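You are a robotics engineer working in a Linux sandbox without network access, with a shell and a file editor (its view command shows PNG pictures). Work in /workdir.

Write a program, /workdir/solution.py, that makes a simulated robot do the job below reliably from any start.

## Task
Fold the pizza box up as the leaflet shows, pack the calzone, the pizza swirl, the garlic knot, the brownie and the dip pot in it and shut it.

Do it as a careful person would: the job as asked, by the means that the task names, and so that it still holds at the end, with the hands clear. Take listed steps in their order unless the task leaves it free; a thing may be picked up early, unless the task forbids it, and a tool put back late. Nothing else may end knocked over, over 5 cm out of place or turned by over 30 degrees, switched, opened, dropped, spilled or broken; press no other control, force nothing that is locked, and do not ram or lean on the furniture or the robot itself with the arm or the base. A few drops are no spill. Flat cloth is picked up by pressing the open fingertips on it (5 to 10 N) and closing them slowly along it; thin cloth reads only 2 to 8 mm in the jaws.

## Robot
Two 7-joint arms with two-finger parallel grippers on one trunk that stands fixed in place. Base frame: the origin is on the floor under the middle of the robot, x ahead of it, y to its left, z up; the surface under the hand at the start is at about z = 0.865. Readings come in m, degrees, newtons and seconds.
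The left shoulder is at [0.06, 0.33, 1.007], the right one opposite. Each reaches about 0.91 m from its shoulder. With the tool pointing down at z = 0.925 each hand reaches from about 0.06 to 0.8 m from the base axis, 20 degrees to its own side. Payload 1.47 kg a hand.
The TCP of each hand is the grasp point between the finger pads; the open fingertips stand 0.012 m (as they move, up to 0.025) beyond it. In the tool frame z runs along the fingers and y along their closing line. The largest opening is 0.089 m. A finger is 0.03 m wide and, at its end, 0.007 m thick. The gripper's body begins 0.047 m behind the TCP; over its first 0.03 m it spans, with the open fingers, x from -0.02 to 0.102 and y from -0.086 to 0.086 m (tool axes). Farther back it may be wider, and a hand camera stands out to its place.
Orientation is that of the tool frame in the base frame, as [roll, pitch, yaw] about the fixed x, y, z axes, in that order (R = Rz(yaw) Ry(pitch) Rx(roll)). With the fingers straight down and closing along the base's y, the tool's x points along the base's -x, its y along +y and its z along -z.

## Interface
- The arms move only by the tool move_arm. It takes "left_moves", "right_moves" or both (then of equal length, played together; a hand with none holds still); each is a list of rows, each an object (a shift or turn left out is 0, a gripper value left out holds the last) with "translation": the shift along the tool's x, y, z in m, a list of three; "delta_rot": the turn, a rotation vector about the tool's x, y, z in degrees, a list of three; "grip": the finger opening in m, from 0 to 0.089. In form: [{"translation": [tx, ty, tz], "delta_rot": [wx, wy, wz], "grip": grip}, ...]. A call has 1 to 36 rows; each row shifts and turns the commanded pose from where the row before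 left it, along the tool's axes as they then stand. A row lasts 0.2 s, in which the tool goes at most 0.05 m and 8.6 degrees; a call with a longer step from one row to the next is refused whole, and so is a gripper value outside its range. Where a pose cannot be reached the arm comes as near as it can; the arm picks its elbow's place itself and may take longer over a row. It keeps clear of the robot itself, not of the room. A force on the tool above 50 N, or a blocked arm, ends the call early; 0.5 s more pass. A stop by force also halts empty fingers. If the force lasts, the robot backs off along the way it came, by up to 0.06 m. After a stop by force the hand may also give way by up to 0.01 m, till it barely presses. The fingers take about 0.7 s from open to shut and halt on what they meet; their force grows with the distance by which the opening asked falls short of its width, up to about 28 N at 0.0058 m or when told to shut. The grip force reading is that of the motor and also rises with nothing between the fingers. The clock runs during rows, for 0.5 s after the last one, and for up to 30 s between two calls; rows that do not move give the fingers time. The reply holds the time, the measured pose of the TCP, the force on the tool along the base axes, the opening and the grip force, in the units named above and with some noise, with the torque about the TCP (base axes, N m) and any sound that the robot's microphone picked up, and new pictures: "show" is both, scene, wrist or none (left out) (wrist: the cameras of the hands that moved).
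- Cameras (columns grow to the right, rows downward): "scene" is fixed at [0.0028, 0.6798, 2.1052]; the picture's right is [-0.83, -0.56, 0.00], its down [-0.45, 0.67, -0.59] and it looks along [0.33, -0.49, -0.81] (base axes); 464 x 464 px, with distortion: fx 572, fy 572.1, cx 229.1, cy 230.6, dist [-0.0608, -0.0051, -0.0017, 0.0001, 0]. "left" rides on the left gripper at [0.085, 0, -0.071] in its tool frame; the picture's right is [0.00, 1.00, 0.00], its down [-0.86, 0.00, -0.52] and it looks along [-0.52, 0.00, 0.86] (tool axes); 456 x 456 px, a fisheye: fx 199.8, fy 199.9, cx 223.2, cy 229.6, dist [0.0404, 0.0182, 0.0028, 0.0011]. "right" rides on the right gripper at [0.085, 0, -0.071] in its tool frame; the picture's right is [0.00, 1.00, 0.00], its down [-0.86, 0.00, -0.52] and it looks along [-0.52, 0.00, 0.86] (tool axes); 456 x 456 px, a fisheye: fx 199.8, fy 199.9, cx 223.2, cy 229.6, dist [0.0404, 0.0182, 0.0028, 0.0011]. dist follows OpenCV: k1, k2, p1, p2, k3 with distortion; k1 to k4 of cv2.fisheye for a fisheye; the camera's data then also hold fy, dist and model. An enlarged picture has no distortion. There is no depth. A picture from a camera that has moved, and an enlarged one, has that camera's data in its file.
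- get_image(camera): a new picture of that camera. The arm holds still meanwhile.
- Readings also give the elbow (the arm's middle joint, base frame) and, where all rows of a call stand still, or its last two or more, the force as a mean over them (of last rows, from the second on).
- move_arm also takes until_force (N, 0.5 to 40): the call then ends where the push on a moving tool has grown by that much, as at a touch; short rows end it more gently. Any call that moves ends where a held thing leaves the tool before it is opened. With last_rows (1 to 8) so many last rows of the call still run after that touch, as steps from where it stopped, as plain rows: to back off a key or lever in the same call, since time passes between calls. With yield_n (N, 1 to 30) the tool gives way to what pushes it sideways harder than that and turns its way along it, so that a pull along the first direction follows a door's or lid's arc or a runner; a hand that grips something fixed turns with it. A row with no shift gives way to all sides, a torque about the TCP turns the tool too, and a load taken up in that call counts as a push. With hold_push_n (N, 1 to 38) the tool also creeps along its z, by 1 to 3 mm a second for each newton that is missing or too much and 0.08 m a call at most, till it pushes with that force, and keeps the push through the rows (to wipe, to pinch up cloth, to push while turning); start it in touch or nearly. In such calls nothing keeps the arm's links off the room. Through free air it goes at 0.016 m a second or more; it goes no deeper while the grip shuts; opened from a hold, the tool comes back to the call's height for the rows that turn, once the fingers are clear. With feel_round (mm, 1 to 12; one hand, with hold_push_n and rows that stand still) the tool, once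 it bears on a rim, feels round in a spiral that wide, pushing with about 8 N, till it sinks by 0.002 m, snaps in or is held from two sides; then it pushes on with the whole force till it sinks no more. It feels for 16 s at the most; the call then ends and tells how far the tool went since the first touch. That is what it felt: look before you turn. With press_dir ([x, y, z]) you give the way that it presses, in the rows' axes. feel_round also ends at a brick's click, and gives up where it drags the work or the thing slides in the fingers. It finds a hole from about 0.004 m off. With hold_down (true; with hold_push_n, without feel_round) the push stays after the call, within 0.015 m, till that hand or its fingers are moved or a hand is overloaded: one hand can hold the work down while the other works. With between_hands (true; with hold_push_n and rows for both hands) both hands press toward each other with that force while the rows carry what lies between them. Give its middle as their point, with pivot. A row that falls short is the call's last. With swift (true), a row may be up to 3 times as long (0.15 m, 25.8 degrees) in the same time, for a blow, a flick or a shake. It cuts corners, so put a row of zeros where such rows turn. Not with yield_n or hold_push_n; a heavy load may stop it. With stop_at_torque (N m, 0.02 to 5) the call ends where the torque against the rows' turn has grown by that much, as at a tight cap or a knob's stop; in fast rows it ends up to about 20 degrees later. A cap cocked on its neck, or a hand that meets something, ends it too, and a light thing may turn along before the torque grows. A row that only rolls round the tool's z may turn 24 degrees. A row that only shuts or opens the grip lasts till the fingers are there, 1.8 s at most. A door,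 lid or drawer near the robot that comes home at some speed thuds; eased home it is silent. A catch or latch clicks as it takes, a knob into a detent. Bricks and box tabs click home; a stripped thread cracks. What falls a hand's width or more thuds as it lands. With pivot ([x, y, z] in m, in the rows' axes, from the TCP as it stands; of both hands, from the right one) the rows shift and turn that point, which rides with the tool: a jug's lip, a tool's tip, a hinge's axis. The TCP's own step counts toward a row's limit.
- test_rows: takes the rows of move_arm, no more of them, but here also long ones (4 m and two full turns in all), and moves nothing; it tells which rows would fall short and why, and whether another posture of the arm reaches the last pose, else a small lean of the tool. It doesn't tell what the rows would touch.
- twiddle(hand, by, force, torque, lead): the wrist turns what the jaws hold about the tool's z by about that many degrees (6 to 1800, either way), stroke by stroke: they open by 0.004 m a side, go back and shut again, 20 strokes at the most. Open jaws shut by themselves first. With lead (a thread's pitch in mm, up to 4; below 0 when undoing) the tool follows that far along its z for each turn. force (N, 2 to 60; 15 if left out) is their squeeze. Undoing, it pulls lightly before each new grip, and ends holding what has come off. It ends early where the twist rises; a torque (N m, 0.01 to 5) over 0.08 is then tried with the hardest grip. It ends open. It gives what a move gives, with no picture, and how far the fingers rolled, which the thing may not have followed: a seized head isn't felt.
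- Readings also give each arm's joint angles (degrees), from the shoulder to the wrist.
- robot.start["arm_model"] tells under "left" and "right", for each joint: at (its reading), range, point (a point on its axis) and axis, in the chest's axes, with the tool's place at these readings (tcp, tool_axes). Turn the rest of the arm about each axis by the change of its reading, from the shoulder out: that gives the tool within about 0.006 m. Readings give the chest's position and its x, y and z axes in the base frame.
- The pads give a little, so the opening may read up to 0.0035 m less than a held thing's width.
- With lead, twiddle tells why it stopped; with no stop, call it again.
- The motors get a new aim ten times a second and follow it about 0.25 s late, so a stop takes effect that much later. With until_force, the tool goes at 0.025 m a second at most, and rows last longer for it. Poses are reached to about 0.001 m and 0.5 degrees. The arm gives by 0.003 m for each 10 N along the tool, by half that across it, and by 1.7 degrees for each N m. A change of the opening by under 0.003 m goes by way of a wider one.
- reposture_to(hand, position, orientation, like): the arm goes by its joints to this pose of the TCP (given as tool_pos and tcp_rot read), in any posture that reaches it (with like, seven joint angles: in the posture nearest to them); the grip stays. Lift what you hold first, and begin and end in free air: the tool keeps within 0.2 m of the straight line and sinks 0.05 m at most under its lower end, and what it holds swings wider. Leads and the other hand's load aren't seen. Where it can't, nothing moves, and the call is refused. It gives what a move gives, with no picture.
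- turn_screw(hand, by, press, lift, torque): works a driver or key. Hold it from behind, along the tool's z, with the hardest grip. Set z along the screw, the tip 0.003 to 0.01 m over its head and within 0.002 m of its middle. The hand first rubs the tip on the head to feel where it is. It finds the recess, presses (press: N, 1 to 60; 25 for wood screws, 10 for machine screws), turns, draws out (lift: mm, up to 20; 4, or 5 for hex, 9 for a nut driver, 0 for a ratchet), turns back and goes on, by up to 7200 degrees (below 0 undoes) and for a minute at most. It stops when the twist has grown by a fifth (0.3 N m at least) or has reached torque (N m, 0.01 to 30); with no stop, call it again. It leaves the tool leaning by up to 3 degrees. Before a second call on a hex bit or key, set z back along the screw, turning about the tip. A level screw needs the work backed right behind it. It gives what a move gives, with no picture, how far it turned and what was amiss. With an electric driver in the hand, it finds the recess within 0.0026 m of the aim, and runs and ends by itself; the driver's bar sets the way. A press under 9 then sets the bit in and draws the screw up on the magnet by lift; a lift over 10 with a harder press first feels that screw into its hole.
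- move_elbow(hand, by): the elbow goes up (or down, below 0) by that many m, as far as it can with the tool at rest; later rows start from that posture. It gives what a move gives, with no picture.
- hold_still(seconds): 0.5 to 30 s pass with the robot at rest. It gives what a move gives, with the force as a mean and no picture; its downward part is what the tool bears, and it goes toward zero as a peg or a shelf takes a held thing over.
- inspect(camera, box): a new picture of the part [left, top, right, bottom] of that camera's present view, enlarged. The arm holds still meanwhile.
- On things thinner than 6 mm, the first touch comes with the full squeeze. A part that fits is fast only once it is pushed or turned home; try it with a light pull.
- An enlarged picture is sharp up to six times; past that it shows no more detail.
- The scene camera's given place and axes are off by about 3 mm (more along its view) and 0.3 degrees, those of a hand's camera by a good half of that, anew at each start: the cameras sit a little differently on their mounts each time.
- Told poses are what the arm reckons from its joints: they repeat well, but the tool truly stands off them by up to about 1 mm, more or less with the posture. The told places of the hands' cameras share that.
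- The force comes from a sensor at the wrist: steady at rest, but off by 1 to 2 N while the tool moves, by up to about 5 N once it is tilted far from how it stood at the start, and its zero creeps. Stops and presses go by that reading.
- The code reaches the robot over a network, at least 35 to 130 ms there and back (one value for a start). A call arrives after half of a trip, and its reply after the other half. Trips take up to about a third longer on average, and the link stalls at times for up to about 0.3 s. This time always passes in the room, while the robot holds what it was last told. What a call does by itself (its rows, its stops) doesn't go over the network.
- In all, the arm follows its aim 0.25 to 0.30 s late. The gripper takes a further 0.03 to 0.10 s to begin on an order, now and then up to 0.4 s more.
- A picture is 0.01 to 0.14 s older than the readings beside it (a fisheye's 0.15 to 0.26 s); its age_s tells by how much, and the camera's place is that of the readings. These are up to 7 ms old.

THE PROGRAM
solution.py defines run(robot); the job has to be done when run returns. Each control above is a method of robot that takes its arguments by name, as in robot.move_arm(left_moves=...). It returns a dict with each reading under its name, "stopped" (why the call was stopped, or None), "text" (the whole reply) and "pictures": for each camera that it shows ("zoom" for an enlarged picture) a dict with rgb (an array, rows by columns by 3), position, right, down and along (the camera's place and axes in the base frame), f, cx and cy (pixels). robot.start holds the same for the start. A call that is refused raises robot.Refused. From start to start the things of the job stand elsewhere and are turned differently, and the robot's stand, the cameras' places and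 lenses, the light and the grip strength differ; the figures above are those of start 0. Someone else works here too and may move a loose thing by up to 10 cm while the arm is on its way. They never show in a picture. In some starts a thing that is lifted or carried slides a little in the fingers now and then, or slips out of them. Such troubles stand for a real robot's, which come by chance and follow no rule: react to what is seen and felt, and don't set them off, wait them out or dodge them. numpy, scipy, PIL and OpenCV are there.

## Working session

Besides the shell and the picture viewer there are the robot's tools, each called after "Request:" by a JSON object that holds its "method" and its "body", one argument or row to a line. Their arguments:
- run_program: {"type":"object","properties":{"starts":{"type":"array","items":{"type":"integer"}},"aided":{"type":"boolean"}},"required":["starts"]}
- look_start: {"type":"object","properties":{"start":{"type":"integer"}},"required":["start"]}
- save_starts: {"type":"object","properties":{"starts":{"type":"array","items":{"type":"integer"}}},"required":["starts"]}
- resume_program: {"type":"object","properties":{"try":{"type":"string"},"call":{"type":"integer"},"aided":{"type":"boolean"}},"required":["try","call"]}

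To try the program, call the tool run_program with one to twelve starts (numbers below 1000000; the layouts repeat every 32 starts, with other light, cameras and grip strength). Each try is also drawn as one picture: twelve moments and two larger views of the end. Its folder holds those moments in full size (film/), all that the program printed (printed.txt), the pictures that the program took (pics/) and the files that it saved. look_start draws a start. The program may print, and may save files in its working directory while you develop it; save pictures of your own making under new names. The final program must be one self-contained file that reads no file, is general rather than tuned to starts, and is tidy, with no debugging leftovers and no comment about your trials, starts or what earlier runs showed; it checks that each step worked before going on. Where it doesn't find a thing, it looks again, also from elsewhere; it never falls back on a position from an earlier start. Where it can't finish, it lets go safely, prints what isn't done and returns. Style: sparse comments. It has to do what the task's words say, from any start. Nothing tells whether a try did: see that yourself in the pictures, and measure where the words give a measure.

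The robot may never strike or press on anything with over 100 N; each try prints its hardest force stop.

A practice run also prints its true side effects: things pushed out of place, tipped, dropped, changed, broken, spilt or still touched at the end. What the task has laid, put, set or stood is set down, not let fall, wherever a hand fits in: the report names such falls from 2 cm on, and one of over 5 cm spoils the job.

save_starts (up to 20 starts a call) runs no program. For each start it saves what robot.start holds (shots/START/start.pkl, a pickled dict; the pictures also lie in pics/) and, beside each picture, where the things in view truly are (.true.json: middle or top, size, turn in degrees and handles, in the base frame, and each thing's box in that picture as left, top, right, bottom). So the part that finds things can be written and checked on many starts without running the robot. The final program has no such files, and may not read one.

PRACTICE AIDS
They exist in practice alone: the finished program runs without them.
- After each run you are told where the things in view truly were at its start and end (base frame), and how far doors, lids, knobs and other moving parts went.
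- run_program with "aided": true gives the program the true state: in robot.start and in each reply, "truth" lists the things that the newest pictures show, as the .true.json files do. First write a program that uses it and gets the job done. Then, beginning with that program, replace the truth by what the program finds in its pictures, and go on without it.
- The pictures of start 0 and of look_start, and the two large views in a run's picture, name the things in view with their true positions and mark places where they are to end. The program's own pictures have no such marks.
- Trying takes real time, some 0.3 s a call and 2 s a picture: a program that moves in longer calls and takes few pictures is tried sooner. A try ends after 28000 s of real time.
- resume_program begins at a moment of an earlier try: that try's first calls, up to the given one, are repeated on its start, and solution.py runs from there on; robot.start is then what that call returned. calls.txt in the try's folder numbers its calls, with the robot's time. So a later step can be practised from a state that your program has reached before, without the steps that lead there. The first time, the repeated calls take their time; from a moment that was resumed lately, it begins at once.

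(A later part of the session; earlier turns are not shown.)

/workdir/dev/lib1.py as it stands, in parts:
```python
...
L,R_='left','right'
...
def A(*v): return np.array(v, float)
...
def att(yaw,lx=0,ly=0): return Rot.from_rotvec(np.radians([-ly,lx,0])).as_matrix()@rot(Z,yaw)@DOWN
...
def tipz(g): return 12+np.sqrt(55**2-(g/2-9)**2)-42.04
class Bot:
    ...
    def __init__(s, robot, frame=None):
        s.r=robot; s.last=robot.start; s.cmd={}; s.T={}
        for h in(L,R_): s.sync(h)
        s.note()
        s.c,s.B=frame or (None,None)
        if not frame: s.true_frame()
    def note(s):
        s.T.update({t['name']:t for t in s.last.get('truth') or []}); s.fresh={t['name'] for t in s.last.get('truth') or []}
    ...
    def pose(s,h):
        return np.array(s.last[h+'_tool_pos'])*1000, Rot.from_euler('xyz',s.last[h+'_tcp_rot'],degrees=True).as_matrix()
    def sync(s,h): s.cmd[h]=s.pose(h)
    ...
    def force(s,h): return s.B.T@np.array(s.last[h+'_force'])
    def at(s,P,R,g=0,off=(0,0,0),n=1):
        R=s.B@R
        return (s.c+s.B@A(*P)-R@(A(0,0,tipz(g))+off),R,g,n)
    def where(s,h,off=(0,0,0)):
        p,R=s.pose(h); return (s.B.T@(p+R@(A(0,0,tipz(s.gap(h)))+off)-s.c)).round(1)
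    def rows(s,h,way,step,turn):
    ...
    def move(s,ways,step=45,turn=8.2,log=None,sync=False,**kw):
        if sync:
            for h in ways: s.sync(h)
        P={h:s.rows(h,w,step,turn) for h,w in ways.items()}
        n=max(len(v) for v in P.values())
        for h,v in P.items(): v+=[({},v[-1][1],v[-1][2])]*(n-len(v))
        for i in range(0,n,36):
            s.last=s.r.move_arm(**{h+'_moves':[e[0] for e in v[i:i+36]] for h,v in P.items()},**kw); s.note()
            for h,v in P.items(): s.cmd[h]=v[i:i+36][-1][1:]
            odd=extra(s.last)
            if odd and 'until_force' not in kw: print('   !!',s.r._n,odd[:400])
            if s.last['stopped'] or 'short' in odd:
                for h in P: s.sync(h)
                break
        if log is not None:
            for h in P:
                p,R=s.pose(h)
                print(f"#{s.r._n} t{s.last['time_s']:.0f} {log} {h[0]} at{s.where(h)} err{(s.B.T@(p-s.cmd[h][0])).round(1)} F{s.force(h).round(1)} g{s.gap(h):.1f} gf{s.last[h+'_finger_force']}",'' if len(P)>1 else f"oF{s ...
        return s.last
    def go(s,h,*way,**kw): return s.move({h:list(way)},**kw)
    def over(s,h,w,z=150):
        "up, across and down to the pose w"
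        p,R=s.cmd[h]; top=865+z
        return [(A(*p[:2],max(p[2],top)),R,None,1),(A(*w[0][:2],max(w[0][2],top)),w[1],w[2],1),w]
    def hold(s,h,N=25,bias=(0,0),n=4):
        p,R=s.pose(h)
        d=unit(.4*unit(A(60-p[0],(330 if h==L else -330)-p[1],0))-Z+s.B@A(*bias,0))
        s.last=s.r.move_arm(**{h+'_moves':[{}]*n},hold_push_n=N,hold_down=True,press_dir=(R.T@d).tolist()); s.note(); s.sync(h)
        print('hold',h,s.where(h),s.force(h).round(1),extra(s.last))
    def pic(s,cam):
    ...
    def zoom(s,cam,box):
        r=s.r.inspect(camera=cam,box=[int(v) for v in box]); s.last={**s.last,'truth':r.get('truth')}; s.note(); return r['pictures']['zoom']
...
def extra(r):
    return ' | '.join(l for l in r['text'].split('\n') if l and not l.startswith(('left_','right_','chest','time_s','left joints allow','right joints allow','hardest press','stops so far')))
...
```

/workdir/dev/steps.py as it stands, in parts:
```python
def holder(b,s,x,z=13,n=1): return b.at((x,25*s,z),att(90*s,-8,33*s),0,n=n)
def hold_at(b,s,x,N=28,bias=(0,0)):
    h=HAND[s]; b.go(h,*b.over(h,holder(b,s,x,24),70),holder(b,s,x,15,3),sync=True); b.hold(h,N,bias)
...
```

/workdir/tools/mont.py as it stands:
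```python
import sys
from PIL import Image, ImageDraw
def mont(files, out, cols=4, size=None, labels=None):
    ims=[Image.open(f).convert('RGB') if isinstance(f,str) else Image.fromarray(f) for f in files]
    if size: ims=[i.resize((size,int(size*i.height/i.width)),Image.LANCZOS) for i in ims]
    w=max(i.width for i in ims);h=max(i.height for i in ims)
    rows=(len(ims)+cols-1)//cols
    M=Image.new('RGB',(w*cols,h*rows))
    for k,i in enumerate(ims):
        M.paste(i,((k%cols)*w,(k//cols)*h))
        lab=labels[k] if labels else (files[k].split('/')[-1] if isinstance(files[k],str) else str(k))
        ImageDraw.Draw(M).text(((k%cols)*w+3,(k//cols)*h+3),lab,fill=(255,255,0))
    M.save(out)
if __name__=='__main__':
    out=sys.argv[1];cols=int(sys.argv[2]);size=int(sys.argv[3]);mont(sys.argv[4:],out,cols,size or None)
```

Request:
{"method": "run_program", "body": {
  "starts": [0],
  "aided": true
}}

```text
start 0: the program ran to its end; ended at 138 s after 64 calls; force stops 1, the hardest at 50 N; side effects: pizza is still touched; pizza inner is still touched; picture: runs/015_start0/film.png
truly, at the start (base frame, m): pizza box middle [0.454, -0.167, 0.866], turned -86.0 degrees; calzone middle [0.4, 0.377, 0.888], turned 11.0 degrees; pizza box inside top [0.456, -0.167, 0.868], turned -86.0 degrees; pizza swirl middle [0.459, 0.229, 0.886], turned -79.0 degrees; garlic knot middle [0.377, 0.221, 0.888], turned -79.0 degrees; brownie middle [0.368, 0.299, 0.887], turned -79.0 degrees; dip pot middle [0.45, 0.308, 0.888], turned -79.0 degrees; serving board middle [0.408, 0.303, 0.871], turned -83.0 degrees; pizza box left side middle [0.446, -0.056, 0.866], turned to 0.0 degrees (shut 90.0, open 0.0); pizza box left front ear middle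 [0.329, -0.065, 0.866], turned to -0.0 degrees (shut 90.0, open 0.0); pizza box front wall middle [0.339, -0.175, 0.866], turned to -0.0 degrees (shut 90.0, open 0.0); pizza box wall top middle [0.311, -0.177, 0.866], turned to -0.0 degrees (shut 90.0, open 0.0); pizza box inner wall middle [0.285, -0.179, 0.866], turned to -0.0 degrees (shut 90.0, open 0.0); pizza box left back ear middle [0.561, -0.048, 0.866], turned to 0.0 degrees (shut 90.0, open 0.0); pizza box back wall middle [0.57, -0.159, 0.866], turned to -0.0 degrees (shut 90.0, open 0.0); slice of bread middle [0.645, 0.24, 0.893], turned -80.0 degrees
truly, at the end (base frame, m): pizza box middle [0.428, -0.228, 0.866], turned -90.0 degrees; calzone middle [0.4, 0.377, 0.888], turned 11.0 degrees; pizza box inside top [0.429, -0.228, 0.868], turned -90.0 degrees; pizza swirl middle [0.459, 0.229, 0.886], turned -79.0 degrees; garlic knot middle [0.377, 0.221, 0.888], turned -79.0 degrees; brownie middle [0.368, 0.299, 0.887], turned -79.0 degrees; dip pot middle [0.45, 0.308, 0.888], turned -79.0 degrees; pizza box inner wall middle [0.35, -0.228, 0.944], turned to 3.1 degrees (shut 90.0, open 0.0); pizza box wall top middle [0.343, -0.228, 0.918], turned to 4.1 degrees (shut 90.0, open 0.0); pizza box front wall middle [0.339, -0.228, 0.89], turned to 97.6 degrees (shut 90.0, open 0.0); pizza box back wall middle [0.544, -0.228, 0.866], turned to 0.1 degrees (shut 90.0, open 0.0); pizza box left side middle [0.427, -0.129, 0.887], turned to 59.1 degrees (shut 90.0, open 0.0); pizza box left back ear middle [0.542, -0.127, 0.886], turned to -4.6 degrees (shut 90.0, open 0.0); pizza box left front ear middle [0.31, -0.126, 0.885], turned to -8.1 degrees (shut 90.0, open 0.0); pizza box right front ear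 middle [0.311, -0.339, 0.867], turned to 0.1 degrees (shut 90.0, open 0.0); pizza box right side middle [0.428, -0.339, 0.867], turned to 0.1 degrees (shut 90.0, open 0.0)
truly, parts that move: pizza box left side turns from 90 (shut) to 0 (open) degrees: 0 at the start, 0 to 143.7 on the way, 59.1 at the end; pizza box left front ear turns from 90 (shut) to 0 (open) degrees: -0 at the start, -18.7 to -0 on the way, -8.1 at the end; pizza box front wall turns from 90 (shut) to 0 (open) degrees: -0 at the start, -0 to 99.5 on the way, 97.6 at the end; pizza box wall top turns from 90 (shut) to 0 (open) degrees: -0 at the start, -0.1 to 13.3 on the way, 4.1 at the end; pizza box inner wall turns from 90 (shut) to 0 (open) degrees: -0 at the start, -0 to 11.9 on the way, 3.1 at the end; pizza box left back ear turns from 90 (shut) to 0 (open) degrees: 0 at the start, -18.7 to 0.1 on the way, -4.6 at the end; pizza box back wall turns from 90 (shut) to 0 (open) degrees: -0 at the start, -0 to 0.1 on the way, 0.1 at the end; pizza box right side turns from 90 (shut) to 0 (open) degrees: 0 at the start, -0.1 to 0.1 on the way, 0.1 at the end
hand out of reach, approached as far as the arm can: row 1 (row 1: the arm would meet the other arm; short by 0.011 m and 0.0 degrees)
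#56 t128 (-56, 52, 42) l at[-113.1  -12.2   77.8] err[0. 0. 0.] F[-1.2 -0.1  0.9] g41.6 gf0.1 oF[-0.  2. 21.] Ls60 LF-9 LB-5 fw98 wt4 iw3 box0,0,0 y0 t0
   !! 57 left hand out of reach, approached as far as the arm can: row 1 (row 1: the arm would meet the other arm; short by 0.012 m and 0.0 degrees)
#57 t130 (-56, 42, 38) l at[-113.6  -12.1   77.7] err[0. 0. 0.] F[-1.   0.2  0.5] g37.2 gf0.0 oF[-0.  2. 21.] Ls60 LF-9 LB-5 fw96 wt3 iw3 box0,0,0 y0 t0
   !! 58 left hand out of reach, approached as far as the arm can: row 1 (row 1: the arm would meet the other arm; short by 0.014 m and 0.0 degrees)
#58 t131 (-59, 33, 35) l at[-113.2  -12.3   77.3] err[0. 0. 0.] F[-1.  -0.8  0.9] g34.4 gf0.0 oF[ 0.  2. 21.] Ls60 LF-9 LB-5 fw96 wt3 iw3 box0,0,0 y0 t0
   !! 59 left hand out of reach, approached as far as the arm can: row 1 (row 1: the arm would meet the other arm; short by 0.014 m and 0.0 degrees)
#59 t133 (-65, 26, 29) l at[-113.7  -12.1   77. ] err[0. 0. 0.] F[-1.   0.3  0.1] g29.3 gf0.0 oF[-0.  2. 21.] Ls60 LF-9 LB-5 fw94 wt3 iw3 box0,0,0 y0 t0
   !! 60 left hand out of reach, approached as far as the arm can: row 1 (row 1: the arm would meet the other arm; short by 0.014 m and 0.0 degrees)
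#60 t134 (-73, 22, 21) l at[-113.6  -12.8   76.7] err[0. 0. 0.] F[-1.1  0.2  0.3] g21.3 gf0.0 oF[-0.  2. 21.] Ls60 LF-9 LB-5 fw91 wt3 iw3 box0,0,0 y0 t0
   !! 61 left hand out of reach, approached as far as the arm can: row 1 (row 1: the arm would meet the other arm; short by 0.013 m and 0.0 degrees)
#61 t135 (-82, 22, 11) l at[-113.2  -13.    75.7] err[0. 0. 0.] F[-0.9  0.5  0.6] g10.8 gf0.0 oF[-0.  2. 21.] Ls60 LF-8 LB-5 fw88 wt3 iw2 box0,0,0 y0 t0
   !! 62 left hand out of reach, approached as far as the arm can: row 1 (row 1: the arm would meet the other arm; short by 0.014 m and 0.0 degrees)
#62 t137 (-82, 22, 0) l at[-112.7  -12.    76.3] err[0. 0. 0.] F[-0.5 -0.4  0.2] g0.0 gf22.7 oF[-0.  2. 21.] Ls60 LF-8 LB-5 fw84 wt3 iw2 box0,0,0 y0 t0
   snap 63 Ls60 LF-8 LB-5 fw84 wt3 iw2 box0,0,0 y0 t0
   !! 64 left hand out of reach, approached as far as the arm can: row 1 (row 1: the arm would meet the other arm; short by 0.011 m and 0.0 degrees)
#64 t138 open l at[-112.9  -12.6   76.4] err[0. 0. 0.] F[-1.3 -0.1 -0.1] g39.5 gf0.1 oF[ 0.  2. 21.] Ls59 LF-8 LB-5 fw98 wt4 iw3 box0,0,0 y0 t0
   snap 65 Ls59 LF-8 LB-5 fw98 wt4 iw3 box0,0,0 y0 t0
```

```bash
cd /workdir; cat > last <<'E'
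#!/bin/bash
d=$(ls -d runs/* | tail -1); echo $d; cut -c1-${2:-220} $d/printed.txt | head -n ${1:-200}
ls $d/pics/*zoom.png >/dev/null 2>&1 && python3 tools/mont.py view/a.png ${3:-3} ${4:-440} $(ls $d/pics/*zoom.png | tail -${5:-6})
E
chmod +x last; ./last 48
```

```text
runs/015_start0
frame [ 454. -167.  865.] 4.0
hold right [ 23.9 -24.4  10.2] [-1.2 -0.2 26.3] 
table 0.6
#7 t15 push l at[-45.  112.6   1.6] err[ 0.1  8.  -0. ] F[-3.9 15.   7. ] g42.8 gf8.0 oF[-2. -2. 29.] box0,0,0 y4 t0
#8 t20 lift l at[-45.5  93.9  36.5] err[-0.3  8.   2.4] F[-6.1 16.4 10.2] g43.1 gf9.4 oF[-0. -5. 28.] Ls47 box1,-2,0 y5 t0
#9 t25 over l at[-43.7  37.7  25.3] err[1.2 3.5 8. ] F[-3.7 11.2 13.7] g42.4 gf5.3 oF[ 1. -5. 28.] Ls144 LF-19 LB-19 box1,-3,0 y5 t0
#10 t27 back l at[-44.9  80.4  71.1] err[ 0.   0.4 -0.7] F[-0.3  0.1 -0.4] g40.5 gf0.1 oF[ 1. -5. 28.] Ls75 LF-7 LB-7 box1,-3,0 y5 t0
   snap 11 Ls75 LF-7 LB-7 box1,-3,0 y5 t0
frame [ 452. -168.  865.] 4.0
hold left [-26.4  26.   10.8] [-0.6  1.9 21.8] 
table 0.0
#17 t40 push r at[  44.6 -107.4    4.3] err[-0.3 -3.1  3.4] F[-4.6 -5.7 11.5] g41.2 gf3.0 oF[-1.  2. 28.] Ls75 LF-7 LB-7 box-0,-1,0 y5 t0
#18 t44 lift r at[ 43.5 -84.6  31.2] err[-1.3  0.6 -2.1] F[ 0.1 -0.2 -0.4] g40.1 gf0.1 oF[-1.  3. 28.] Ls75 LF-7 LB-7 box-0,-1,0 y5 t0
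#19 t49 over r at[ 43.3 -33.3  15.2] err[-1.3  0.5 -2. ] F[-0.1  0.1  0. ] g40.1 gf0.0 oF[-1.  2. 28.] Ls75 LF-7 LB-7 box-0,-1,0 y5 t0
#20 t51 back r at[ 44.1 -79.2  69.1] err[-0.7  0.8 -2.7] F[ 0.2  0.2 -0.2] g40.1 gf0.1 oF[-1.  2. 28.] Ls75 LF-7 LB-7 box-0,-1,0 y5 t0
   snap 21 Ls75 LF-7 LB-7 box-0,-1,0 y5 t0
frame [ 452. -169.  865.] 5.0
   !! 22 stopped in row 5 (left hand): the force on the tool passed its limit at 50 N (the readings are from after the stop); the commanded pose is now the measured one
hold left [-29.1  29.5  10.6] [-0.7 -0.6 11.3] 
#25 t60 ear4 r at[ 67.3 -75.8  12.1] err[-1.   0.5 -2.9] F[ 0.1  0.3 -0.2] g23.2 gf0.0 oF[-0. -2. 12.] Ls75 LF-7 LB-7 box-2,2,0 y4 t0
#26 t63 ear5 r at[112.6 -79.8  67.4] err[-0.3  0.7 -2.6] F[ 0.1  0.1 -0.2] g60.0 gf0.1 oF[-0. -2. 12.] Ls75 LF-7 box-2,2,0 y4 t0
hold left [24.4 28.1 10.5] [-0.9  1.2 13.4] 
#30 t74 ear4 r at[-69.9 -76.1  14.7] err[-0.9  0.3 -0.3] F[ 0.1  0.5 -0.2] g23.2 gf0.0 oF[-1.  1. 14.] Ls75 LF-7 LB-7 box-2,2,0 y4 t0
#31 t77 ear5 r at[-114.1  -79.9   71. ] err[-0.6  0.5  0.9] F[ 0.3  0.4 -0.2] g60.4 gf0.1 oF[-1.  1. 13.] Ls75 LF-7 LB-7 box-2,2,0 y4 t0
   snap 32 Ls75 LF-7 LB-7 box-2,2,0 y4 t0
   !! 33 the right forearm leant on something, up to 34 N
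frame [ 450. -166.  865.] 4.0
   !! 34 the right forearm leant on something, up to 67 N | stopped in row 3 (right hand): the arm was blocked (forearm on something outside); the commanded pose is now the measured one
hold right [-30.3 -33.   74.4] [-0.1 -0.1 -0.2] 
#37 t93 ear4 l at[66.4 78.7  4.8] err[ -1.8   1.9 -10.2] F[-0.1 -0.1  0.2] g22.8 gf0.1 oF[-0. -0.  0.] Ls74 LF-7 LB-4 box-28,-57,0 y1 t0
#38 t96 ear5 l at[111.6  81.8  58.9] err[ -1.3   1.1 -11. ] F[-0.1 -0.4 -0.2] g59.7 gf0.0 oF[-0. -0. -0.] Ls74 LF-7 LB-4 box-26,-60,0 y0 t0
hold right [ 23.6 -25.6  10.2] [-2.6  1.  22.5] 
#42 t106 ear4 l at[-70.9  79.3   6. ] err[-2.1  2.7 -9. ] F[-0.2 -0.2  0.3] g23.2 gf0.0 oF[-0.  2. 21.] Ls75 LF-4 LB-4 box-26,-60,0 y0 t0
#43 t108 ear5 l at[-114.9   83.    62. ] err[-1.6  2.3 -8. ] F[0.  0.  0.1] g60.0 gf0.1 oF[-0.  2. 21.] Ls75 LF-5 LB-4 box-26,-60,0 y0 t0
   snap 44 Ls75 LF-5 LB-4 box-26,-60,0 y0 t0
frame [ 428. -228.  865.] 0.0
#45 t113 front l at[-237.8   -4.   -31.2] err[-3.2  3.8 -7.6] F[ 0.  -0.2  0.2] g50.0 gf0.1 oF[-1.  2. 22.] Ls75 LF-5 LB-4 box0,0,0 y0 t0
#46 t114 push l at[-227.5   -4.9  -31.4] err[-5.9  3.  -7.8] F[-3.2 -0.3  0.1] g49.6 gf0.0 oF[-0.  2. 21.] Ls75 LF-5 LB-5 box0,0,0 y0 t0
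#47 t117 16 l at[-223.8   -4.4   -6.4] err[-5.8  3.4 -9. ] F[-3.8  0.5 -0.2] g49.2 gf0.0 oF[-0.  2. 21.] Ls75 LF-6 LB-5 fw7 wt8 iw8 box0,0,0 y0 t0
#48 t119 46 l at[-197.6   -5.3   37.6] err[-5.2  2.6 -7.5] F[-4.1  0.1  1.7] g49.6 gf0.0 oF[-0.  2. 21.] Ls71 LF-12 LB-5 fw32 wt13 iw12 box0,0,0 y0 t0
#49 t121 70 l at[-161.4   -5.    57.4] err[-2.7  2.9 -8.7] F[-2.2 -0.6  0.8] g49.6 gf0.0 oF[-0.  2. 22.] Ls69 LF-12 LB-5 fw60 wt11 iw10 box0,0,0 y0 t0
#50 t123 90 l at[-136.1   -4.6   70.5] err[-2.6  2.1 -8.6] F[-2.1  0.3  1.1] g50.0 gf0.1 oF[-0.  2. 22.] Ls66 LF-12 LB-5 fw82 wt7 iw6 box0,0,0 y0 t0
   snap 51 Ls66 LF-12 LB-5 fw82 wt7 iw6 box0,0,0 y0 t0
#52 t124 (-92, 84, 50) l at[-119.5  -11.9   80. ] err[-2.3  2.3 -9.1] F[-1.9  0.3 -0.5] g49.6 gf0.2 oF[-0.  2. 21.] Ls60 LF-9 LB-5 fw95 wt5 iw4 box0,0,0 y0 t0
   !! 53 left hand out of reach, approached as far as the arm can: row 3 (row 3: the arm would meet the other arm; short by 0.003 m and 0.0 degrees)
#53 t126 (-80, 82, 50) l at[-113.   -11.9   79.1] err[0. 0. 0.] F[-1.5 -0.1  0.1] g49.6 gf0.0 oF[-0.  2. 21.] Ls60 LF-9 LB-5 fw100 wt5 iw4 box0,0,0 y0 t0
   !! 54 left hand out of reach, approached as far as the arm can: row 1 (row 1: the arm would meet the other arm; short by 0.005 m and 0.0 degrees)
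#54 t126 (-68, 74, 50) l at[-113.2  -11.9   79.1] err[0. 0. 0.] F[-1.2 -0.1  0.1] g49.6 gf0.0 oF[-0.  2. 21.] Ls60 LF-9 LB-5 fw99 wt5 iw4 box0,0,0 y0 t0
```

```bash
cd /workdir; ls runs | tail -3; cat dev/steps.py | head -5
```

```text
013_start0
014_start0
015_start0
def holder(b,s,x,z=13,n=1): return b.at((x,25*s,z),att(90*s,-8,33*s),0,n=n)
def hold_at(b,s,x,N=28,bias=(0,0)):
    h=HAND[s]; b.go(h,*b.over(h,holder(b,s,x,24),70),holder(b,s,x,15,3),sync=True); b.hold(h,N,bias)
def fold_side(b,s,x,top=165):
    h=HAND[s]; g=40; off=(0,-s*g/2,0); R=att(180,0,5*s)
```

View /workdir/runs/015_start0/film.png

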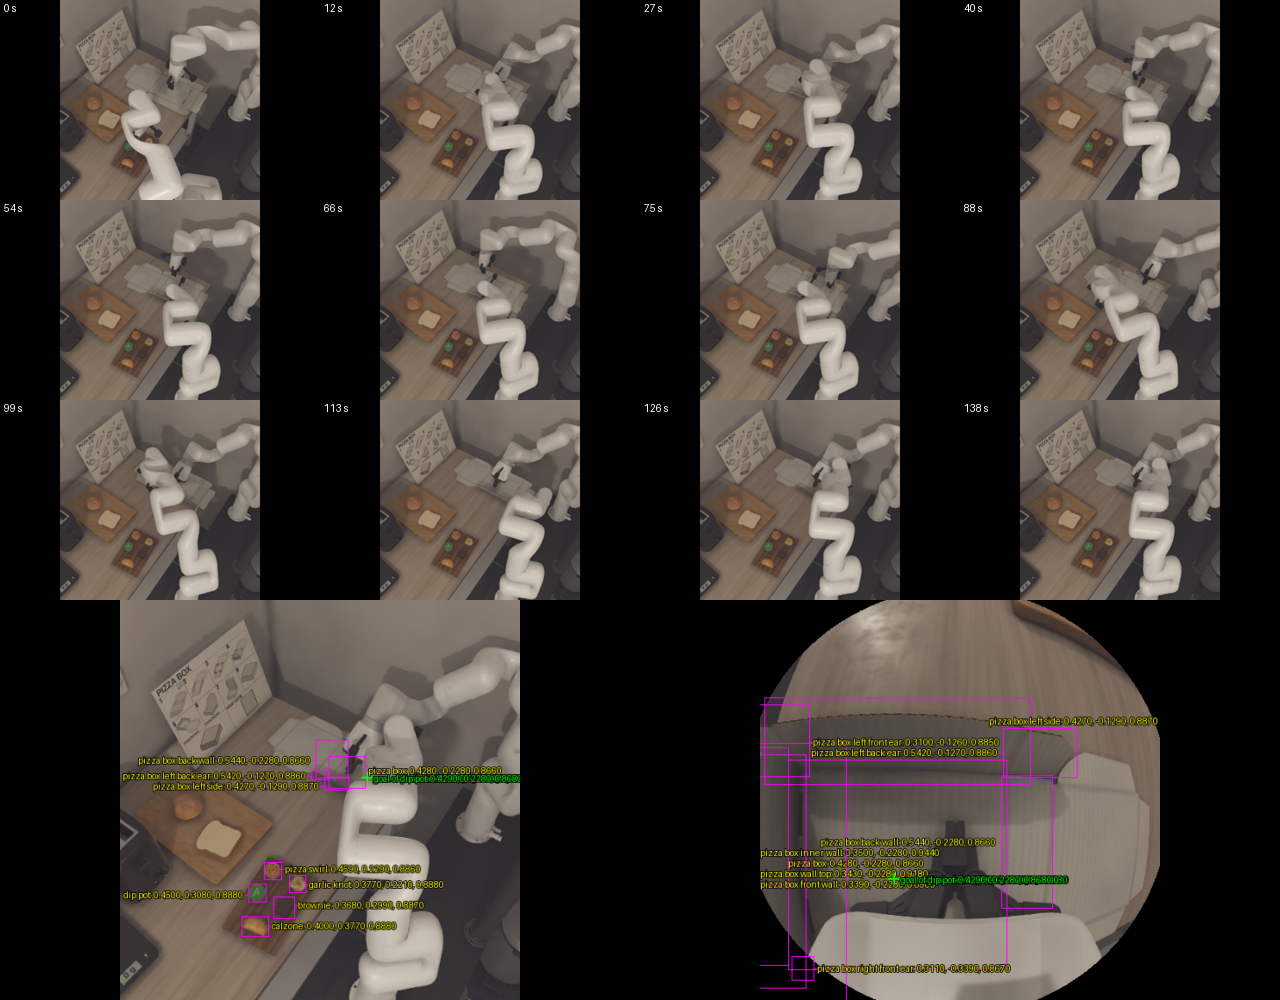

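```bash
cd /workdir; python3 - <<'E'
s=open('dev/lib1.py').read()
s=s.replace('''        if sync:
            for h in ways: s.sync(h)
''','''        for h in ways:
            if h in s.held:
                s.held.discard(h); p,R=s.pose(h); s.sync(h); s.move({h:[(p+A(0,0,25),R,None,2)]}); s.sync(h)
            if sync or (np.linalg.norm(s.force(h))<1.5 and np.linalg.norm(s.pose(h)[0]-s.cmd[h][0])>2): s.sync(h)
''').replace("s.cmd={}; s.T={}","s.cmd={}; s.T={}; s.held=set()")
s=s.replace("s.note(); s.sync(h)\n        print('hold'","s.note(); s.sync(h); s.held.add(h)\n        print('hold'")
s=s.replace('''s.force(h).round(1),extra(s.last))''','''s.force(h).round(1),'elbow',s.last[h+'_elbow'],extra(s.last))''')
s=s.replace('''        p,R=s.cmd[h]; top=865+z
''','''        p,R=s.cmd[h]; top=865+z
        if h in s.held: p=p+A(0,0,25)
''')
open('dev/lib1.py','w').write(s)
E
cat > dev/e3.py <<'E'
def run(robot):
    b=Bot(robot)
    b.move({L:b.over(L,holder(b,1,-25,100),200),R_:b.over(R_,b.at((45,-160,120),att(-180),0),200)})
    hold_at(b,1,-25,28,(0,-.15)); h=R_
    for name,yaw,off in(('back',-180,(0,-6.5,0)),('narrow',-270,(-15.2,0,0))):
      for lean,dz in((0,1),(4,1),(-4,1),(0,-.5)):
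        R=att(yaw,0,-lean)
        P=lambda y,z,n=1: b.at((45,-y,z),R,0,off,n)
        b.go(h,P(145,30),P(140,6,3),sync=True)
        b.go(h,P(140,-10),until_force=3,step=2); z=b.where(h,off)[2]-dz; print(name,lean,dz,'table',z+dz,b.last['right_elbow'])
        b.go(h,P(128,z,8),log='push')
        b.go(h,P(128,z+4,3),P(127.5,z+8,3),log='lift')
        b.go(h,P(145,z+8,3))
E
./mk dev/lib1.py dev/steps.py dev/e3.py; python3 -c "import solution"
```

```text
(no output)
```

Request:
{"method": "run_program", "body": {
  "starts": [0],
  "aided": true
}}

```text
start 0: the program ran to its end; ended at 80 s after 43 calls; force stops 0; side effects: pizza is still touched; picture: runs/016_start0/film.png
truly, at the start (base frame, m): pizza box middle [0.454, -0.167, 0.866], turned -86.0 degrees; calzone middle [0.4, 0.377, 0.888], turned 11.0 degrees; pizza box inside top [0.456, -0.167, 0.868], turned -86.0 degrees; pizza swirl middle [0.459, 0.229, 0.886], turned -79.0 degrees; garlic knot middle [0.377, 0.221, 0.888], turned -79.0 degrees; brownie middle [0.368, 0.299, 0.887], turned -79.0 degrees; dip pot middle [0.45, 0.308, 0.888], turned -79.0 degrees; serving board middle [0.408, 0.303, 0.871], turned -83.0 degrees; pizza box left side middle [0.446, -0.056, 0.866], turned to 0.0 degrees (shut 90.0, open 0.0); pizza box left front ear middle [0.329, -0.065, 0.866], turned to -0.0 degrees (shut 90.0, open 0.0); pizza box front wall middle [0.339, -0.175, 0.866], turned to -0.0 degrees (shut 90.0, open 0.0); pizza box wall top middle [0.311, -0.177, 0.866], turned to -0.0 degrees (shut 90.0, open 0.0); pizza box inner wall middle [0.285, -0.179, 0.866], turned to -0.0 degrees (shut 90.0, open 0.0); pizza box left back ear middle [0.561, -0.048, 0.866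], turned to 0.0 degrees (shut 90.0, open 0.0); pizza box back wall middle [0.57, -0.159, 0.866], turned to -0.0 degrees (shut 90.0, open 0.0); slice of bread middle [0.645, 0.24, 0.893], turned -80.0 degrees
truly, at the end (base frame, m): pizza box middle [0.455, -0.166, 0.866], turned -86.0 degrees; calzone middle [0.4, 0.377, 0.888], turned 11.0 degrees; pizza box inside top [0.456, -0.166, 0.868], turned -86.0 degrees; pizza swirl middle [0.459, 0.229, 0.886], turned -79.0 degrees; garlic knot middle [0.377, 0.221, 0.888], turned -79.0 degrees; brownie middle [0.368, 0.299, 0.887], turned -79.0 degrees; dip pot middle [0.45, 0.308, 0.888], turned -79.0 degrees; pizza box right side middle [0.463, -0.277, 0.866], turned to 0.0 degrees (shut 90.0, open 0.0); pizza box left side middle [0.446, -0.056, 0.866], turned to 0.1 degrees (shut 90.0, open 0.0); pizza box right back ear middle [0.578, -0.268, 0.866], turned to 0.0 degrees (shut 90.0, open 0.0); pizza box front wall middle [0.339, -0.175, 0.867], turned to 0.0 degrees (shut 90.0, open 0.0); pizza box left front ear middle [0.329, -0.065, 0.867], turned to 0.0 degrees (shut 90.0, open 0.0); pizza box wall top middle [0.312, -0.177, 0.867], turned to -0.0 degrees (shut 90.0, open 0.0); pizza box inner wall middle [0.285, -0.179, 0.867], turned to -0.0 degrees (shut 90.0, open 0.0); pizza box back wall middle [0.57, -0.158, 0.866], turned to 0.1 degrees (shut 90.0, open 0.0); pizza box left back ear middle [0.561, -0.048, 0.867], turned to 0.1 degrees (shut 90.0, open 0.0)
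truly, parts that move: pizza box left side turns from 90 (shut) to 0 (open) degrees: 0 at the start, 0 to 0.1 on the way, 0.1 at the end; pizza box left front ear turns from 90 (shut) to 0 (open) degrees: -0 at the start, -0 to -0 on the way, 0 at the end; pizza box front wall turns from 90 (shut) to 0 (open) degrees: -0 at the start, -0 to -0 on the way, 0 at the end; pizza box wall top turns from 90 (shut) to 0 (open) degrees: -0 at the start, -0 to -0 on the way, -0 at the end; pizza box inner wall turns from 90 (shut) to 0 (open) degrees: -0 at the start, -0 to -0 on the way, -0 at the end; pizza box left back ear turns from 90 (shut) to 0 (open) degrees: 0 at the start, 0 to 0.1 on the way, 0.1 at the end; pizza box back wall turns from 90 (shut) to 0 (open) degrees: -0 at the start, -0 to 0.1 on the way, 0.1 at the end; pizza box right side turns from 90 (shut) to 0 (open) degrees: 0 at the start, 0 to 9.2 on the way, 0 at the end
. -167.  865.] 4.0
hold left [-25.8  25.   10.8] [ 0.2  1.1 22.4] elbow [0.12, 0.2272, 1.28] 
back 0 1 table -0.5 [0.1229, -0.3259, 1.2979]
#7 t15 push r at[  45.4 -139.8   -0.4] err[ 0.4 -5.2  1.1] F[-0.8 -8.6  2.5] g0.0 gf22.8 oF[ 0.  2. 28.] box0,0,0 y4 t0
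#8 t17 lift r at[  45.5 -139.4    4.9] err[ 0.4 -5.3 -1.6] F[ 0.8 -8.2 -1.7] g0.0 gf22.6 oF[ 0.  3. 28.] Rs6 box0,0,0 y4 t0
back 4 1 table 0.30000000000000004 [0.124, -0.3281, 1.2978]
#12 t23 push r at[  45.4 -139.8   -0.3] err[ 0.4 -5.1  0.9] F[ 1.4 -7.6  1. ] g0.0 gf22.5 oF[-0.  3. 29.] box0,0,0 y4 t0
#13 t25 lift r at[  45.2 -139.1    5.7] err[ 0.1 -5.1 -1.1] F[ 2.8 -7.7 -2.4] g0.0 gf22.7 oF[-0.  3. 29.] Rs8 box0,0,0 y4 t0
back -4 1 table -0.6000000000000001 [0.1221, -0.325, 1.2981]
#17 t31 push r at[  45.7 -140.1   -0.2] err[ 0.7 -5.5  1. ] F[-0.7 -8.1  2.1] g0.0 gf22.8 oF[-1.  3. 29.] box0,0,0 y4 t0
#18 t33 lift r at[  45.5 -139.4    5.1] err[ 0.5 -5.4 -1.7] F[ 1.2 -8.1 -1.9] g0.0 gf22.6 oF[-1.  3. 29.] Rs7 box0,0,0 y4 t0
back 0 -0.5 table -0.5 [0.123, -0.3259, 1.2981]
#22 t40 push r at[  45.3 -139.6    0.2] err[ 0.2 -5.   0.2] F[ 0.7 -7.9 -0.2] g0.0 gf22.5 oF[-0.  3. 29.] box0,0,0 y4 t0
#23 t42 lift r at[  45.3 -139.1    6.7] err[ 0.2 -4.9 -1.3] F[ 1.  -7.9 -2.3] g0.0 gf22.7 oF[-0.  3. 30.] Rs8 box0,0,0 y4 t0
narrow 0 1 table -0.3999999999999999 [0.1241, -0.3279, 1.298]
#27 t51 push r at[  45.6 -148.9   -0.5] err[ 0.6 -5.4  0.9] F[ 0.1 -9.7  1.7] g0.0 gf21.5 oF[-0.  3. 30.] box0,0,0 y4 t0
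#28 t53 lift r at[  45.6 -148.6    5.4] err[ 0.7 -5.6 -1.2] F[ 2.4 -9.8 -1.9] g0.0 gf22.1 oF[-0.  3. 30.] Rs7 box0,0,0 y4 t0
narrow 4 1 table 1.6 [0.1232, -0.3291, 1.2979]
#32 t60 push r at[  45.5 -148.8    0.8] err[ 0.5 -5.6  1.3] F[-0.9 -8.7  1.9] g0.0 gf22.2 oF[-0.  3. 29.] box0,0,0 y4 t0
#33 t61 lift r at[  45.5 -148.1    5.8] err[ 0.6 -5.3 -1.7] F[  0.7 -10.5  -1.5] g0.0 gf22.1 oF[-1.  4. 30.] Rs7 box0,1,0 y4 t0
narrow -4 1 table -0.6000000000000001 [0.1222, -0.3261, 1.298]
#37 t68 push r at[  45.4 -149.     0.7] err[ 0.4 -5.7  1.2] F[-0.7 -8.6  2.3] g0.0 gf21.9 oF[-0.  3. 29.] box0,1,0 y4 t0
#38 t70 lift r at[  45.3 -148.6    5.8] err[ 0.4 -5.7 -1.7] F[ 2.  -8.4 -2.1] g0.0 gf21.5 oF[-1.  3. 30.] Rs6 box0,1,0 y4 t0
narrow 0 -0.5 table -0.5 [0.1231, -0.3281, 1.298]
#42 t76 push r at[  45.2 -148.6   -0.5] err[ 0.2 -5.3 -0.5] F[-1.  -6.8  0.1] g0.0 gf22.1 oF[-0.  3. 30.] box0,1,0 y4 t0
#43 t78 lift r at[  45.3 -148.2    6.8] err[ 0.2 -5.3 -1.2] F[ 1.1 -7.4 -2.8] g0.0 gf22.0 oF[-1.  4. 30.] Rs9 box1,1,0 y4 t0
```

```bash
cd /workdir; cat > dev/e3.py <<'E'
def test(b,ways,step=5):
    P={}
    for h,w in ways.items():
        b.sync(h); r=b.rows(h,w[:1],1e4,1e4); b.cmd[h]=r[-1][1:]; r+=b.rows(h,w[1:],step,8); P[h]=r; b.sync(h)
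    n=max(len(v) for v in P.values())
    r=b.r.test_rows(**{h+'_moves':[e[0] for e in v]+[{}]*(n-len(v)) for h,v in P.items()})
    return r['text'].replace('\n',' ')[:330]
def run(robot):
    b=Bot(robot,(A(450,-170,965),np.eye(3)))
    b.move({L:[b.at((0,200,50),att(270),0)],R_:[b.at((0,-100,50),att(-270),0)]})
    print(b.last['left_elbow'],b.last['right_elbow'],b.last['left_joint angles'],b.last['right_joint angles'])
    for c in ((450,-170),(550,-310)):
      b.c=A(*c,965)
      for dx,ll,lr in((0,20,0),(0,20,15),(-80,20,0),(80,20,0)):
        print(c,'side',dx,ll,lr,test(b,{L:[b.at((dx,25,10),att(270,-10,ll),0)],R_:[b.at((0,-140,20),att(-270,0,-lr),0),b.at((0,20,20),att(-270,0,-lr),0)]}))
      for ll,lr in((20,0),(20,15)):
        print(c,'front R works',ll,lr,test(b,{L:[b.at((50,25,10),att(270,0,ll),0)],R_:[b.at((-160,0,40),att(-270,0,-lr),45),b.at((0,0,40),att(-270,0,-lr),45)]}))
        print(c,'front L works',ll,lr,test(b,{R_:[b.at((50,-25,10),att(-270,0,-lr),0)],L:[b.at((-160,0,40),att(270,0,ll),45),b.at((0,0,40),att(270,0,ll),45)]}))
E
./mk dev/lib1.py dev/steps.py dev/e3.py; python3 -c "import solution"
```

```text
(no output)
```

Request:
{"method": "run_program", "body": {
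  "starts": [0]
}}

```text
start 0: the program ran to its end; ended at 8 s after 17 calls; force stops 0; side effects: none; picture: runs/017_start0/film.png
truly, at the start (base frame, m): pizza box middle [0.454, -0.167, 0.866], turned -86.0 degrees; calzone middle [0.4, 0.377, 0.888], turned 11.0 degrees; pizza box inside top [0.456, -0.167, 0.868], turned -86.0 degrees; pizza swirl middle [0.459, 0.229, 0.886], turned -79.0 degrees; garlic knot middle [0.377, 0.221, 0.888], turned -79.0 degrees; brownie middle [0.368, 0.299, 0.887], turned -79.0 degrees; dip pot middle [0.45, 0.308, 0.888], turned -79.0 degrees; serving board middle [0.408, 0.303, 0.871], turned -83.0 degrees; pizza box left side middle [0.446, -0.056, 0.866], turned to 0.0 degrees (shut 90.0, open 0.0); pizza box left front ear middle [0.329, -0.065, 0.866], turned to -0.0 degrees (shut 90.0, open 0.0); pizza box front wall middle [0.339, -0.175, 0.866], turned to -0.0 degrees (shut 90.0, open 0.0); pizza box wall top middle [0.311, -0.177, 0.866], turned to -0.0 degrees (shut 90.0, open 0.0); pizza box inner wall middle [0.285, -0.179, 0.866], turned to -0.0 degrees (shut 90.0, open 0.0); pizza box left back ear middle [0.561, -0.048, 0.866], turned to 0.0 degrees (shut 90.0, open 0.0); pizza box back wall middle [0.57, -0.159, 0.866], turned to -0.0 degrees (shut 90.0, open 0.0); slice of bread middle [0.645, 0.24, 0.893], turned -80.0 degrees
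truly, at the end (base frame, m): pizza box middle [0.454, -0.167, 0.866], turned -86.0 degrees; calzone middle [0.4, 0.377, 0.888], turned 11.0 degrees; pizza box inside top [0.456, -0.167, 0.868], turned -86.0 degrees; pizza swirl middle [0.459, 0.229, 0.886], turned -79.0 degrees; garlic knot middle [0.377, 0.221, 0.888], turned -79.0 degrees; brownie middle [0.368, 0.299, 0.887], turned -79.0 degrees; dip pot middle [0.45, 0.308, 0.888], turned -79.0 degrees; pizza box right side middle [0.462, -0.277, 0.866], turned to 0.0 degrees (shut 90.0, open 0.0); pizza box left side middle [0.446, -0.056, 0.866], turned to 0.0 degrees (shut 90.0, open 0.0); pizza box right front ear middle [0.345, -0.285, 0.866], turned to -0.0 degrees (shut 90.0, open 0.0); pizza box right back ear middle [0.577, -0.269, 0.866], turned to 0.0 degrees (shut 90.0, open 0.0); pizza box left back ear middle [0.561, -0.048, 0.866], turned to 0.0 degrees (shut 90.0, open 0.0); pizza box front wall middle [0.339, -0.175, 0.866], turned to -0.0 degrees (shut 90.0, open 0.0); pizza box left front ear middle [0.329, -0.065, 0.866], turned to -0.0 degrees (shut 90.0, open 0.0); pizza box back wall middle [0.57, -0.159, 0.866], turned to -0.0 degrees (shut 90.0, open 0.0); pizza box wall top middle [0.311, -0.177, 0.866], turned to -0.0 degrees (shut 90.0, open 0.0)
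truly, parts that move: pizza box left side turns from 90 (shut) to 0 (open) degrees: 0 at the start, 0 to 0 on the way, 0 at the end; pizza box left front ear turns from 90 (shut) to 0 (open) degrees: -0 at the start, -0 to -0 on the way, -0 at the end; pizza box front wall turns from 90 (shut) to 0 (open) degrees: -0 at the start, -0 to -0 on the way, -0 at the end; pizza box wall top turns from 90 (shut) to 0 (open) degrees: -0 at the start, -0 to -0 on the way, -0 at the end; pizza box inner wall turns from 90 (shut) to 0 (open) degrees: -0 at the start, -0 to -0 on the way, -0 at the end; pizza box left back ear turns from 90 (shut) to 0 (open) degrees: 0 at the start, 0 to 0 on the way, 0 at the end; pizza box back wall turns from 90 (shut) to 0 (open) degrees: -0 at the start, -0 to -0 on the way, -0 at the end; pizza box right side turns from 90 (shut) to 0 (open) degrees: 0 at the start, 0 to 0 on the way, 0 at the end
[0.1112, 0.2911, 1.2979] [0.0279, -0.317, 1.303] [36.4, 2.3, 1.2, 102.1, -0.1, 75.5, 127.5] [-4.3, -16.4, 11.4, 121.3, 3.2, 75.1, 95.8]
(450, -170) side 0 20 0 every row is in reach
(450, -170) side 0 20 15 every row is in reach
(450, -170) side -80 20 0 every row is in reach
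(450, -170) side 80 20 0 every row is in reach
(450, -170) front R works 20 0 every row is in reach
(450, -170) front L works 20 0 every row is in reach
(450, -170) front R works 20 15 every row is in reach
(450, -170) front L works 20 15 every row is in reach
(550, -310) side 0 20 0 every row is in reach
(550, -310) side 0 20 15 every row is in reach
(550, -310) side -80 20 0 every row is in reach
(550, -310) side 80 20 0 left hand would fall short: row 1, 2, 3, 4, 5, 6, 7, 8, 9, 10, 11, 12, 13, 14, 15, 16, 17, 18, 19, 20, 21, 22, 23, 24, 25, 26, 27, 28, 29, 30, 31, 32, 33 (row 1: the arm is stretched; short by 0.076 m and 5.0 degrees; no clear posture reaches the last pose from here; it does with the tool turned by [-22.0, -21.0, 4.0] degrees ab
(550, -310) front R works 20 0 left hand would fall short: row 1, 2, 3, 4, 5, 6, 7, 8, 9, 10, 11, 12, 13, 14, 15, 16, 17, 18, 19, 20, 21, 22, 23, 24, 25, 26, 27, 28, 29, 30, 31, 32, 33 (row 1: the arm is stretched; short by 0.088 m and 5.0 degrees; no clear posture reaches the last pose from here; it does with the tool turned by [-21.0, -20.0, 7.0] degrees ab
(550, -310) front L works 20 0 left hand would fall short: row 17, 18, 19, 20, 21, 22, 23, 24, 25, 26, 27, 28, 29, 30, 31, 32, 33 (row 17: the arm is stretched; short by 0.006 m and 0.0 degrees; no clear posture reaches the last pose from here)
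(550, -310) front R works 20 15 left hand would fall short: row 1, 2, 3, 4, 5, 6, 7, 8, 9, 10, 11, 12, 13, 14, 15, 16, 17, 18, 19, 20, 21, 22, 23, 24, 25, 26, 27, 28, 29, 30, 31, 32, 33 (row 1: the arm is stretched; short by 0.088 m and 5.0 degrees; no clear posture reaches the last pose from here; it does with the tool turned by [-21.0, -20.0, 7.0] degrees ab
(550, -310) front L works 20 15 left hand would fall short: row 17, 18, 19, 20, 21, 22, 23, 24, 25, 26, 27, 28, 29, 30, 31, 32, 33 (row 17: the arm is stretched; short by 0.006 m and 0.0 degrees; no clear posture reaches the last pose from here)
```

```bash
cd /workdir; ./last 30 300
```

```text
runs/017_start0
[0.1112, 0.2911, 1.2979] [0.0279, -0.317, 1.303] [36.4, 2.3, 1.2, 102.1, -0.1, 75.5, 127.5] [-4.3, -16.4, 11.4, 121.3, 3.2, 75.1, 95.8]
(450, -170) side 0 20 0 every row is in reach
(450, -170) side 0 20 15 every row is in reach
(450, -170) side -80 20 0 every row is in reach
(450, -170) side 80 20 0 every row is in reach
(450, -170) front R works 20 0 every row is in reach
(450, -170) front L works 20 0 every row is in reach
(450, -170) front R works 20 15 every row is in reach
(450, -170) front L works 20 15 every row is in reach
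(550, -310) side 0 20 0 every row is in reach
(550, -310) side 0 20 15 every row is in reach
(550, -310) side -80 20 0 every row is in reach
(550, -310) side 80 20 0 left hand would fall short: row 1, 2, 3, 4, 5, 6, 7, 8, 9, 10, 11, 12, 13, 14, 15, 16, 17, 18, 19, 20, 21, 22, 23, 24, 25, 26, 27, 28, 29, 30, 31, 32, 33 (row 1: the arm is stretched; short by 0.076 m and 5.0 degrees; no clear posture reaches the last pose from here; it does
(550, -310) front R works 20 0 left hand would fall short: row 1, 2, 3, 4, 5, 6, 7, 8, 9, 10, 11, 12, 13, 14, 15, 16, 17, 18, 19, 20, 21, 22, 23, 24, 25, 26, 27, 28, 29, 30, 31, 32, 33 (row 1: the arm is stretched; short by 0.088 m and 5.0 degrees; no clear posture reaches the last pose from here; i
(550, -310) front L works 20 0 left hand would fall short: row 17, 18, 19, 20, 21, 22, 23, 24, 25, 26, 27, 28, 29, 30, 31, 32, 33 (row 17: the arm is stretched; short by 0.006 m and 0.0 degrees; no clear posture reaches the last pose from here)
(550, -310) front R works 20 15 left hand would fall short: row 1, 2, 3, 4, 5, 6, 7, 8, 9, 10, 11, 12, 13, 14, 15, 16, 17, 18, 19, 20, 21, 22, 23, 24, 25, 26, 27, 28, 29, 30, 31, 32, 33 (row 1: the arm is stretched; short by 0.088 m and 5.0 degrees; no clear posture reaches the last pose from here; 
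(550, -310) front L works 20 15 left hand would fall short: row 17, 18, 19, 20, 21, 22, 23, 24, 25, 26, 27, 28, 29, 30, 31, 32, 33 (row 17: the arm is stretched; short by 0.006 m and 0.0 degrees; no clear posture reaches the last pose from here)
```

```bash
cd /workdir; python3 - <<'E'
s=open('dev/e3.py').read()
s=s[:s.index('def run')].replace('''    return r['text'].replace('\\n',' ')[:330]''','''    import re
    m=re.search(r'\\(row (\\d+): ([^;]*)',r['text'])
    if not m: return 'ok'
    i=int(m.group(1))-1; e=P[list(P)[0]][i]
    return m.group(2)[:30],i,(e[1]+e[2][:,2]*tipz(ways[list(P)[0]][0][2])-b.c).round(0)''')+'''
def run(robot):
    b=Bot(robot,(A(450,-170,915),np.eye(3)))
    b.move({L:[b.at((0,200,100),att(270),0)],R_:[b.at((0,-100,100),att(-270),0)]})
    for c in ((450,-170),(540,-300)):
      b.c=A(*c,915)
      for yaw,lx,ly in((270,-15,22),(180,-15,22)):
        b.move({R_:[b.at((0,-100,100),att(-270),0)],L:[b.at((0,25,10),att(yaw,lx,ly),0)]})
        print(c,'L holds',yaw,lx,ly,b.last['left_elbow'])
        for dx,lr in((0,0),(0,15),(80,0),(-80,0)):
          print('  side',dx,lr,test(b,{R_:[b.at((dx,-140,20),att(-270,0,-lr),0),b.at((dx,20,20),att(-270,0,-lr),0)]}))
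        for dy,lr in((0,0),(0,15),(-30,15)):
          print('  front',dy,lr,test(b,{R_:[b.at((-200,dy,40),att(-270,0,-lr),45),b.at((-40,dy,40),att(-270,0,-lr),45)]}))
      for lx,ly in((0,-20),(0,0)):
        b.move({L:[b.at((-100,200,100),att(270,-10,10),0)]}); b.move({R_:[b.at((0,-25,10),att(-270,lx,ly),0)]})
        print(c,'R holds',lx,ly,b.last['right_elbow'])
        for dx,ll in((0,15),(-60,15)):
          print('  side',dx,ll,test(b,{L:[b.at((dx,140,20),att(270,-10,ll),0),b.at((dx,-20,20),att(270,-10,ll),0)]}))
        for dy,ll in((0,25),(30,25)):
          print('  front',dy,ll,test(b,{L:[b.at((-200,dy,40),att(270,0,ll),45),b.at((-40,dy,40),att(270,0,ll),45)]}))
'''
open('dev/e3.py','w').write(s)
E
./mk dev/lib1.py dev/steps.py dev/e3.py; python3 -c "import solution"
```

```text
(no output)
```

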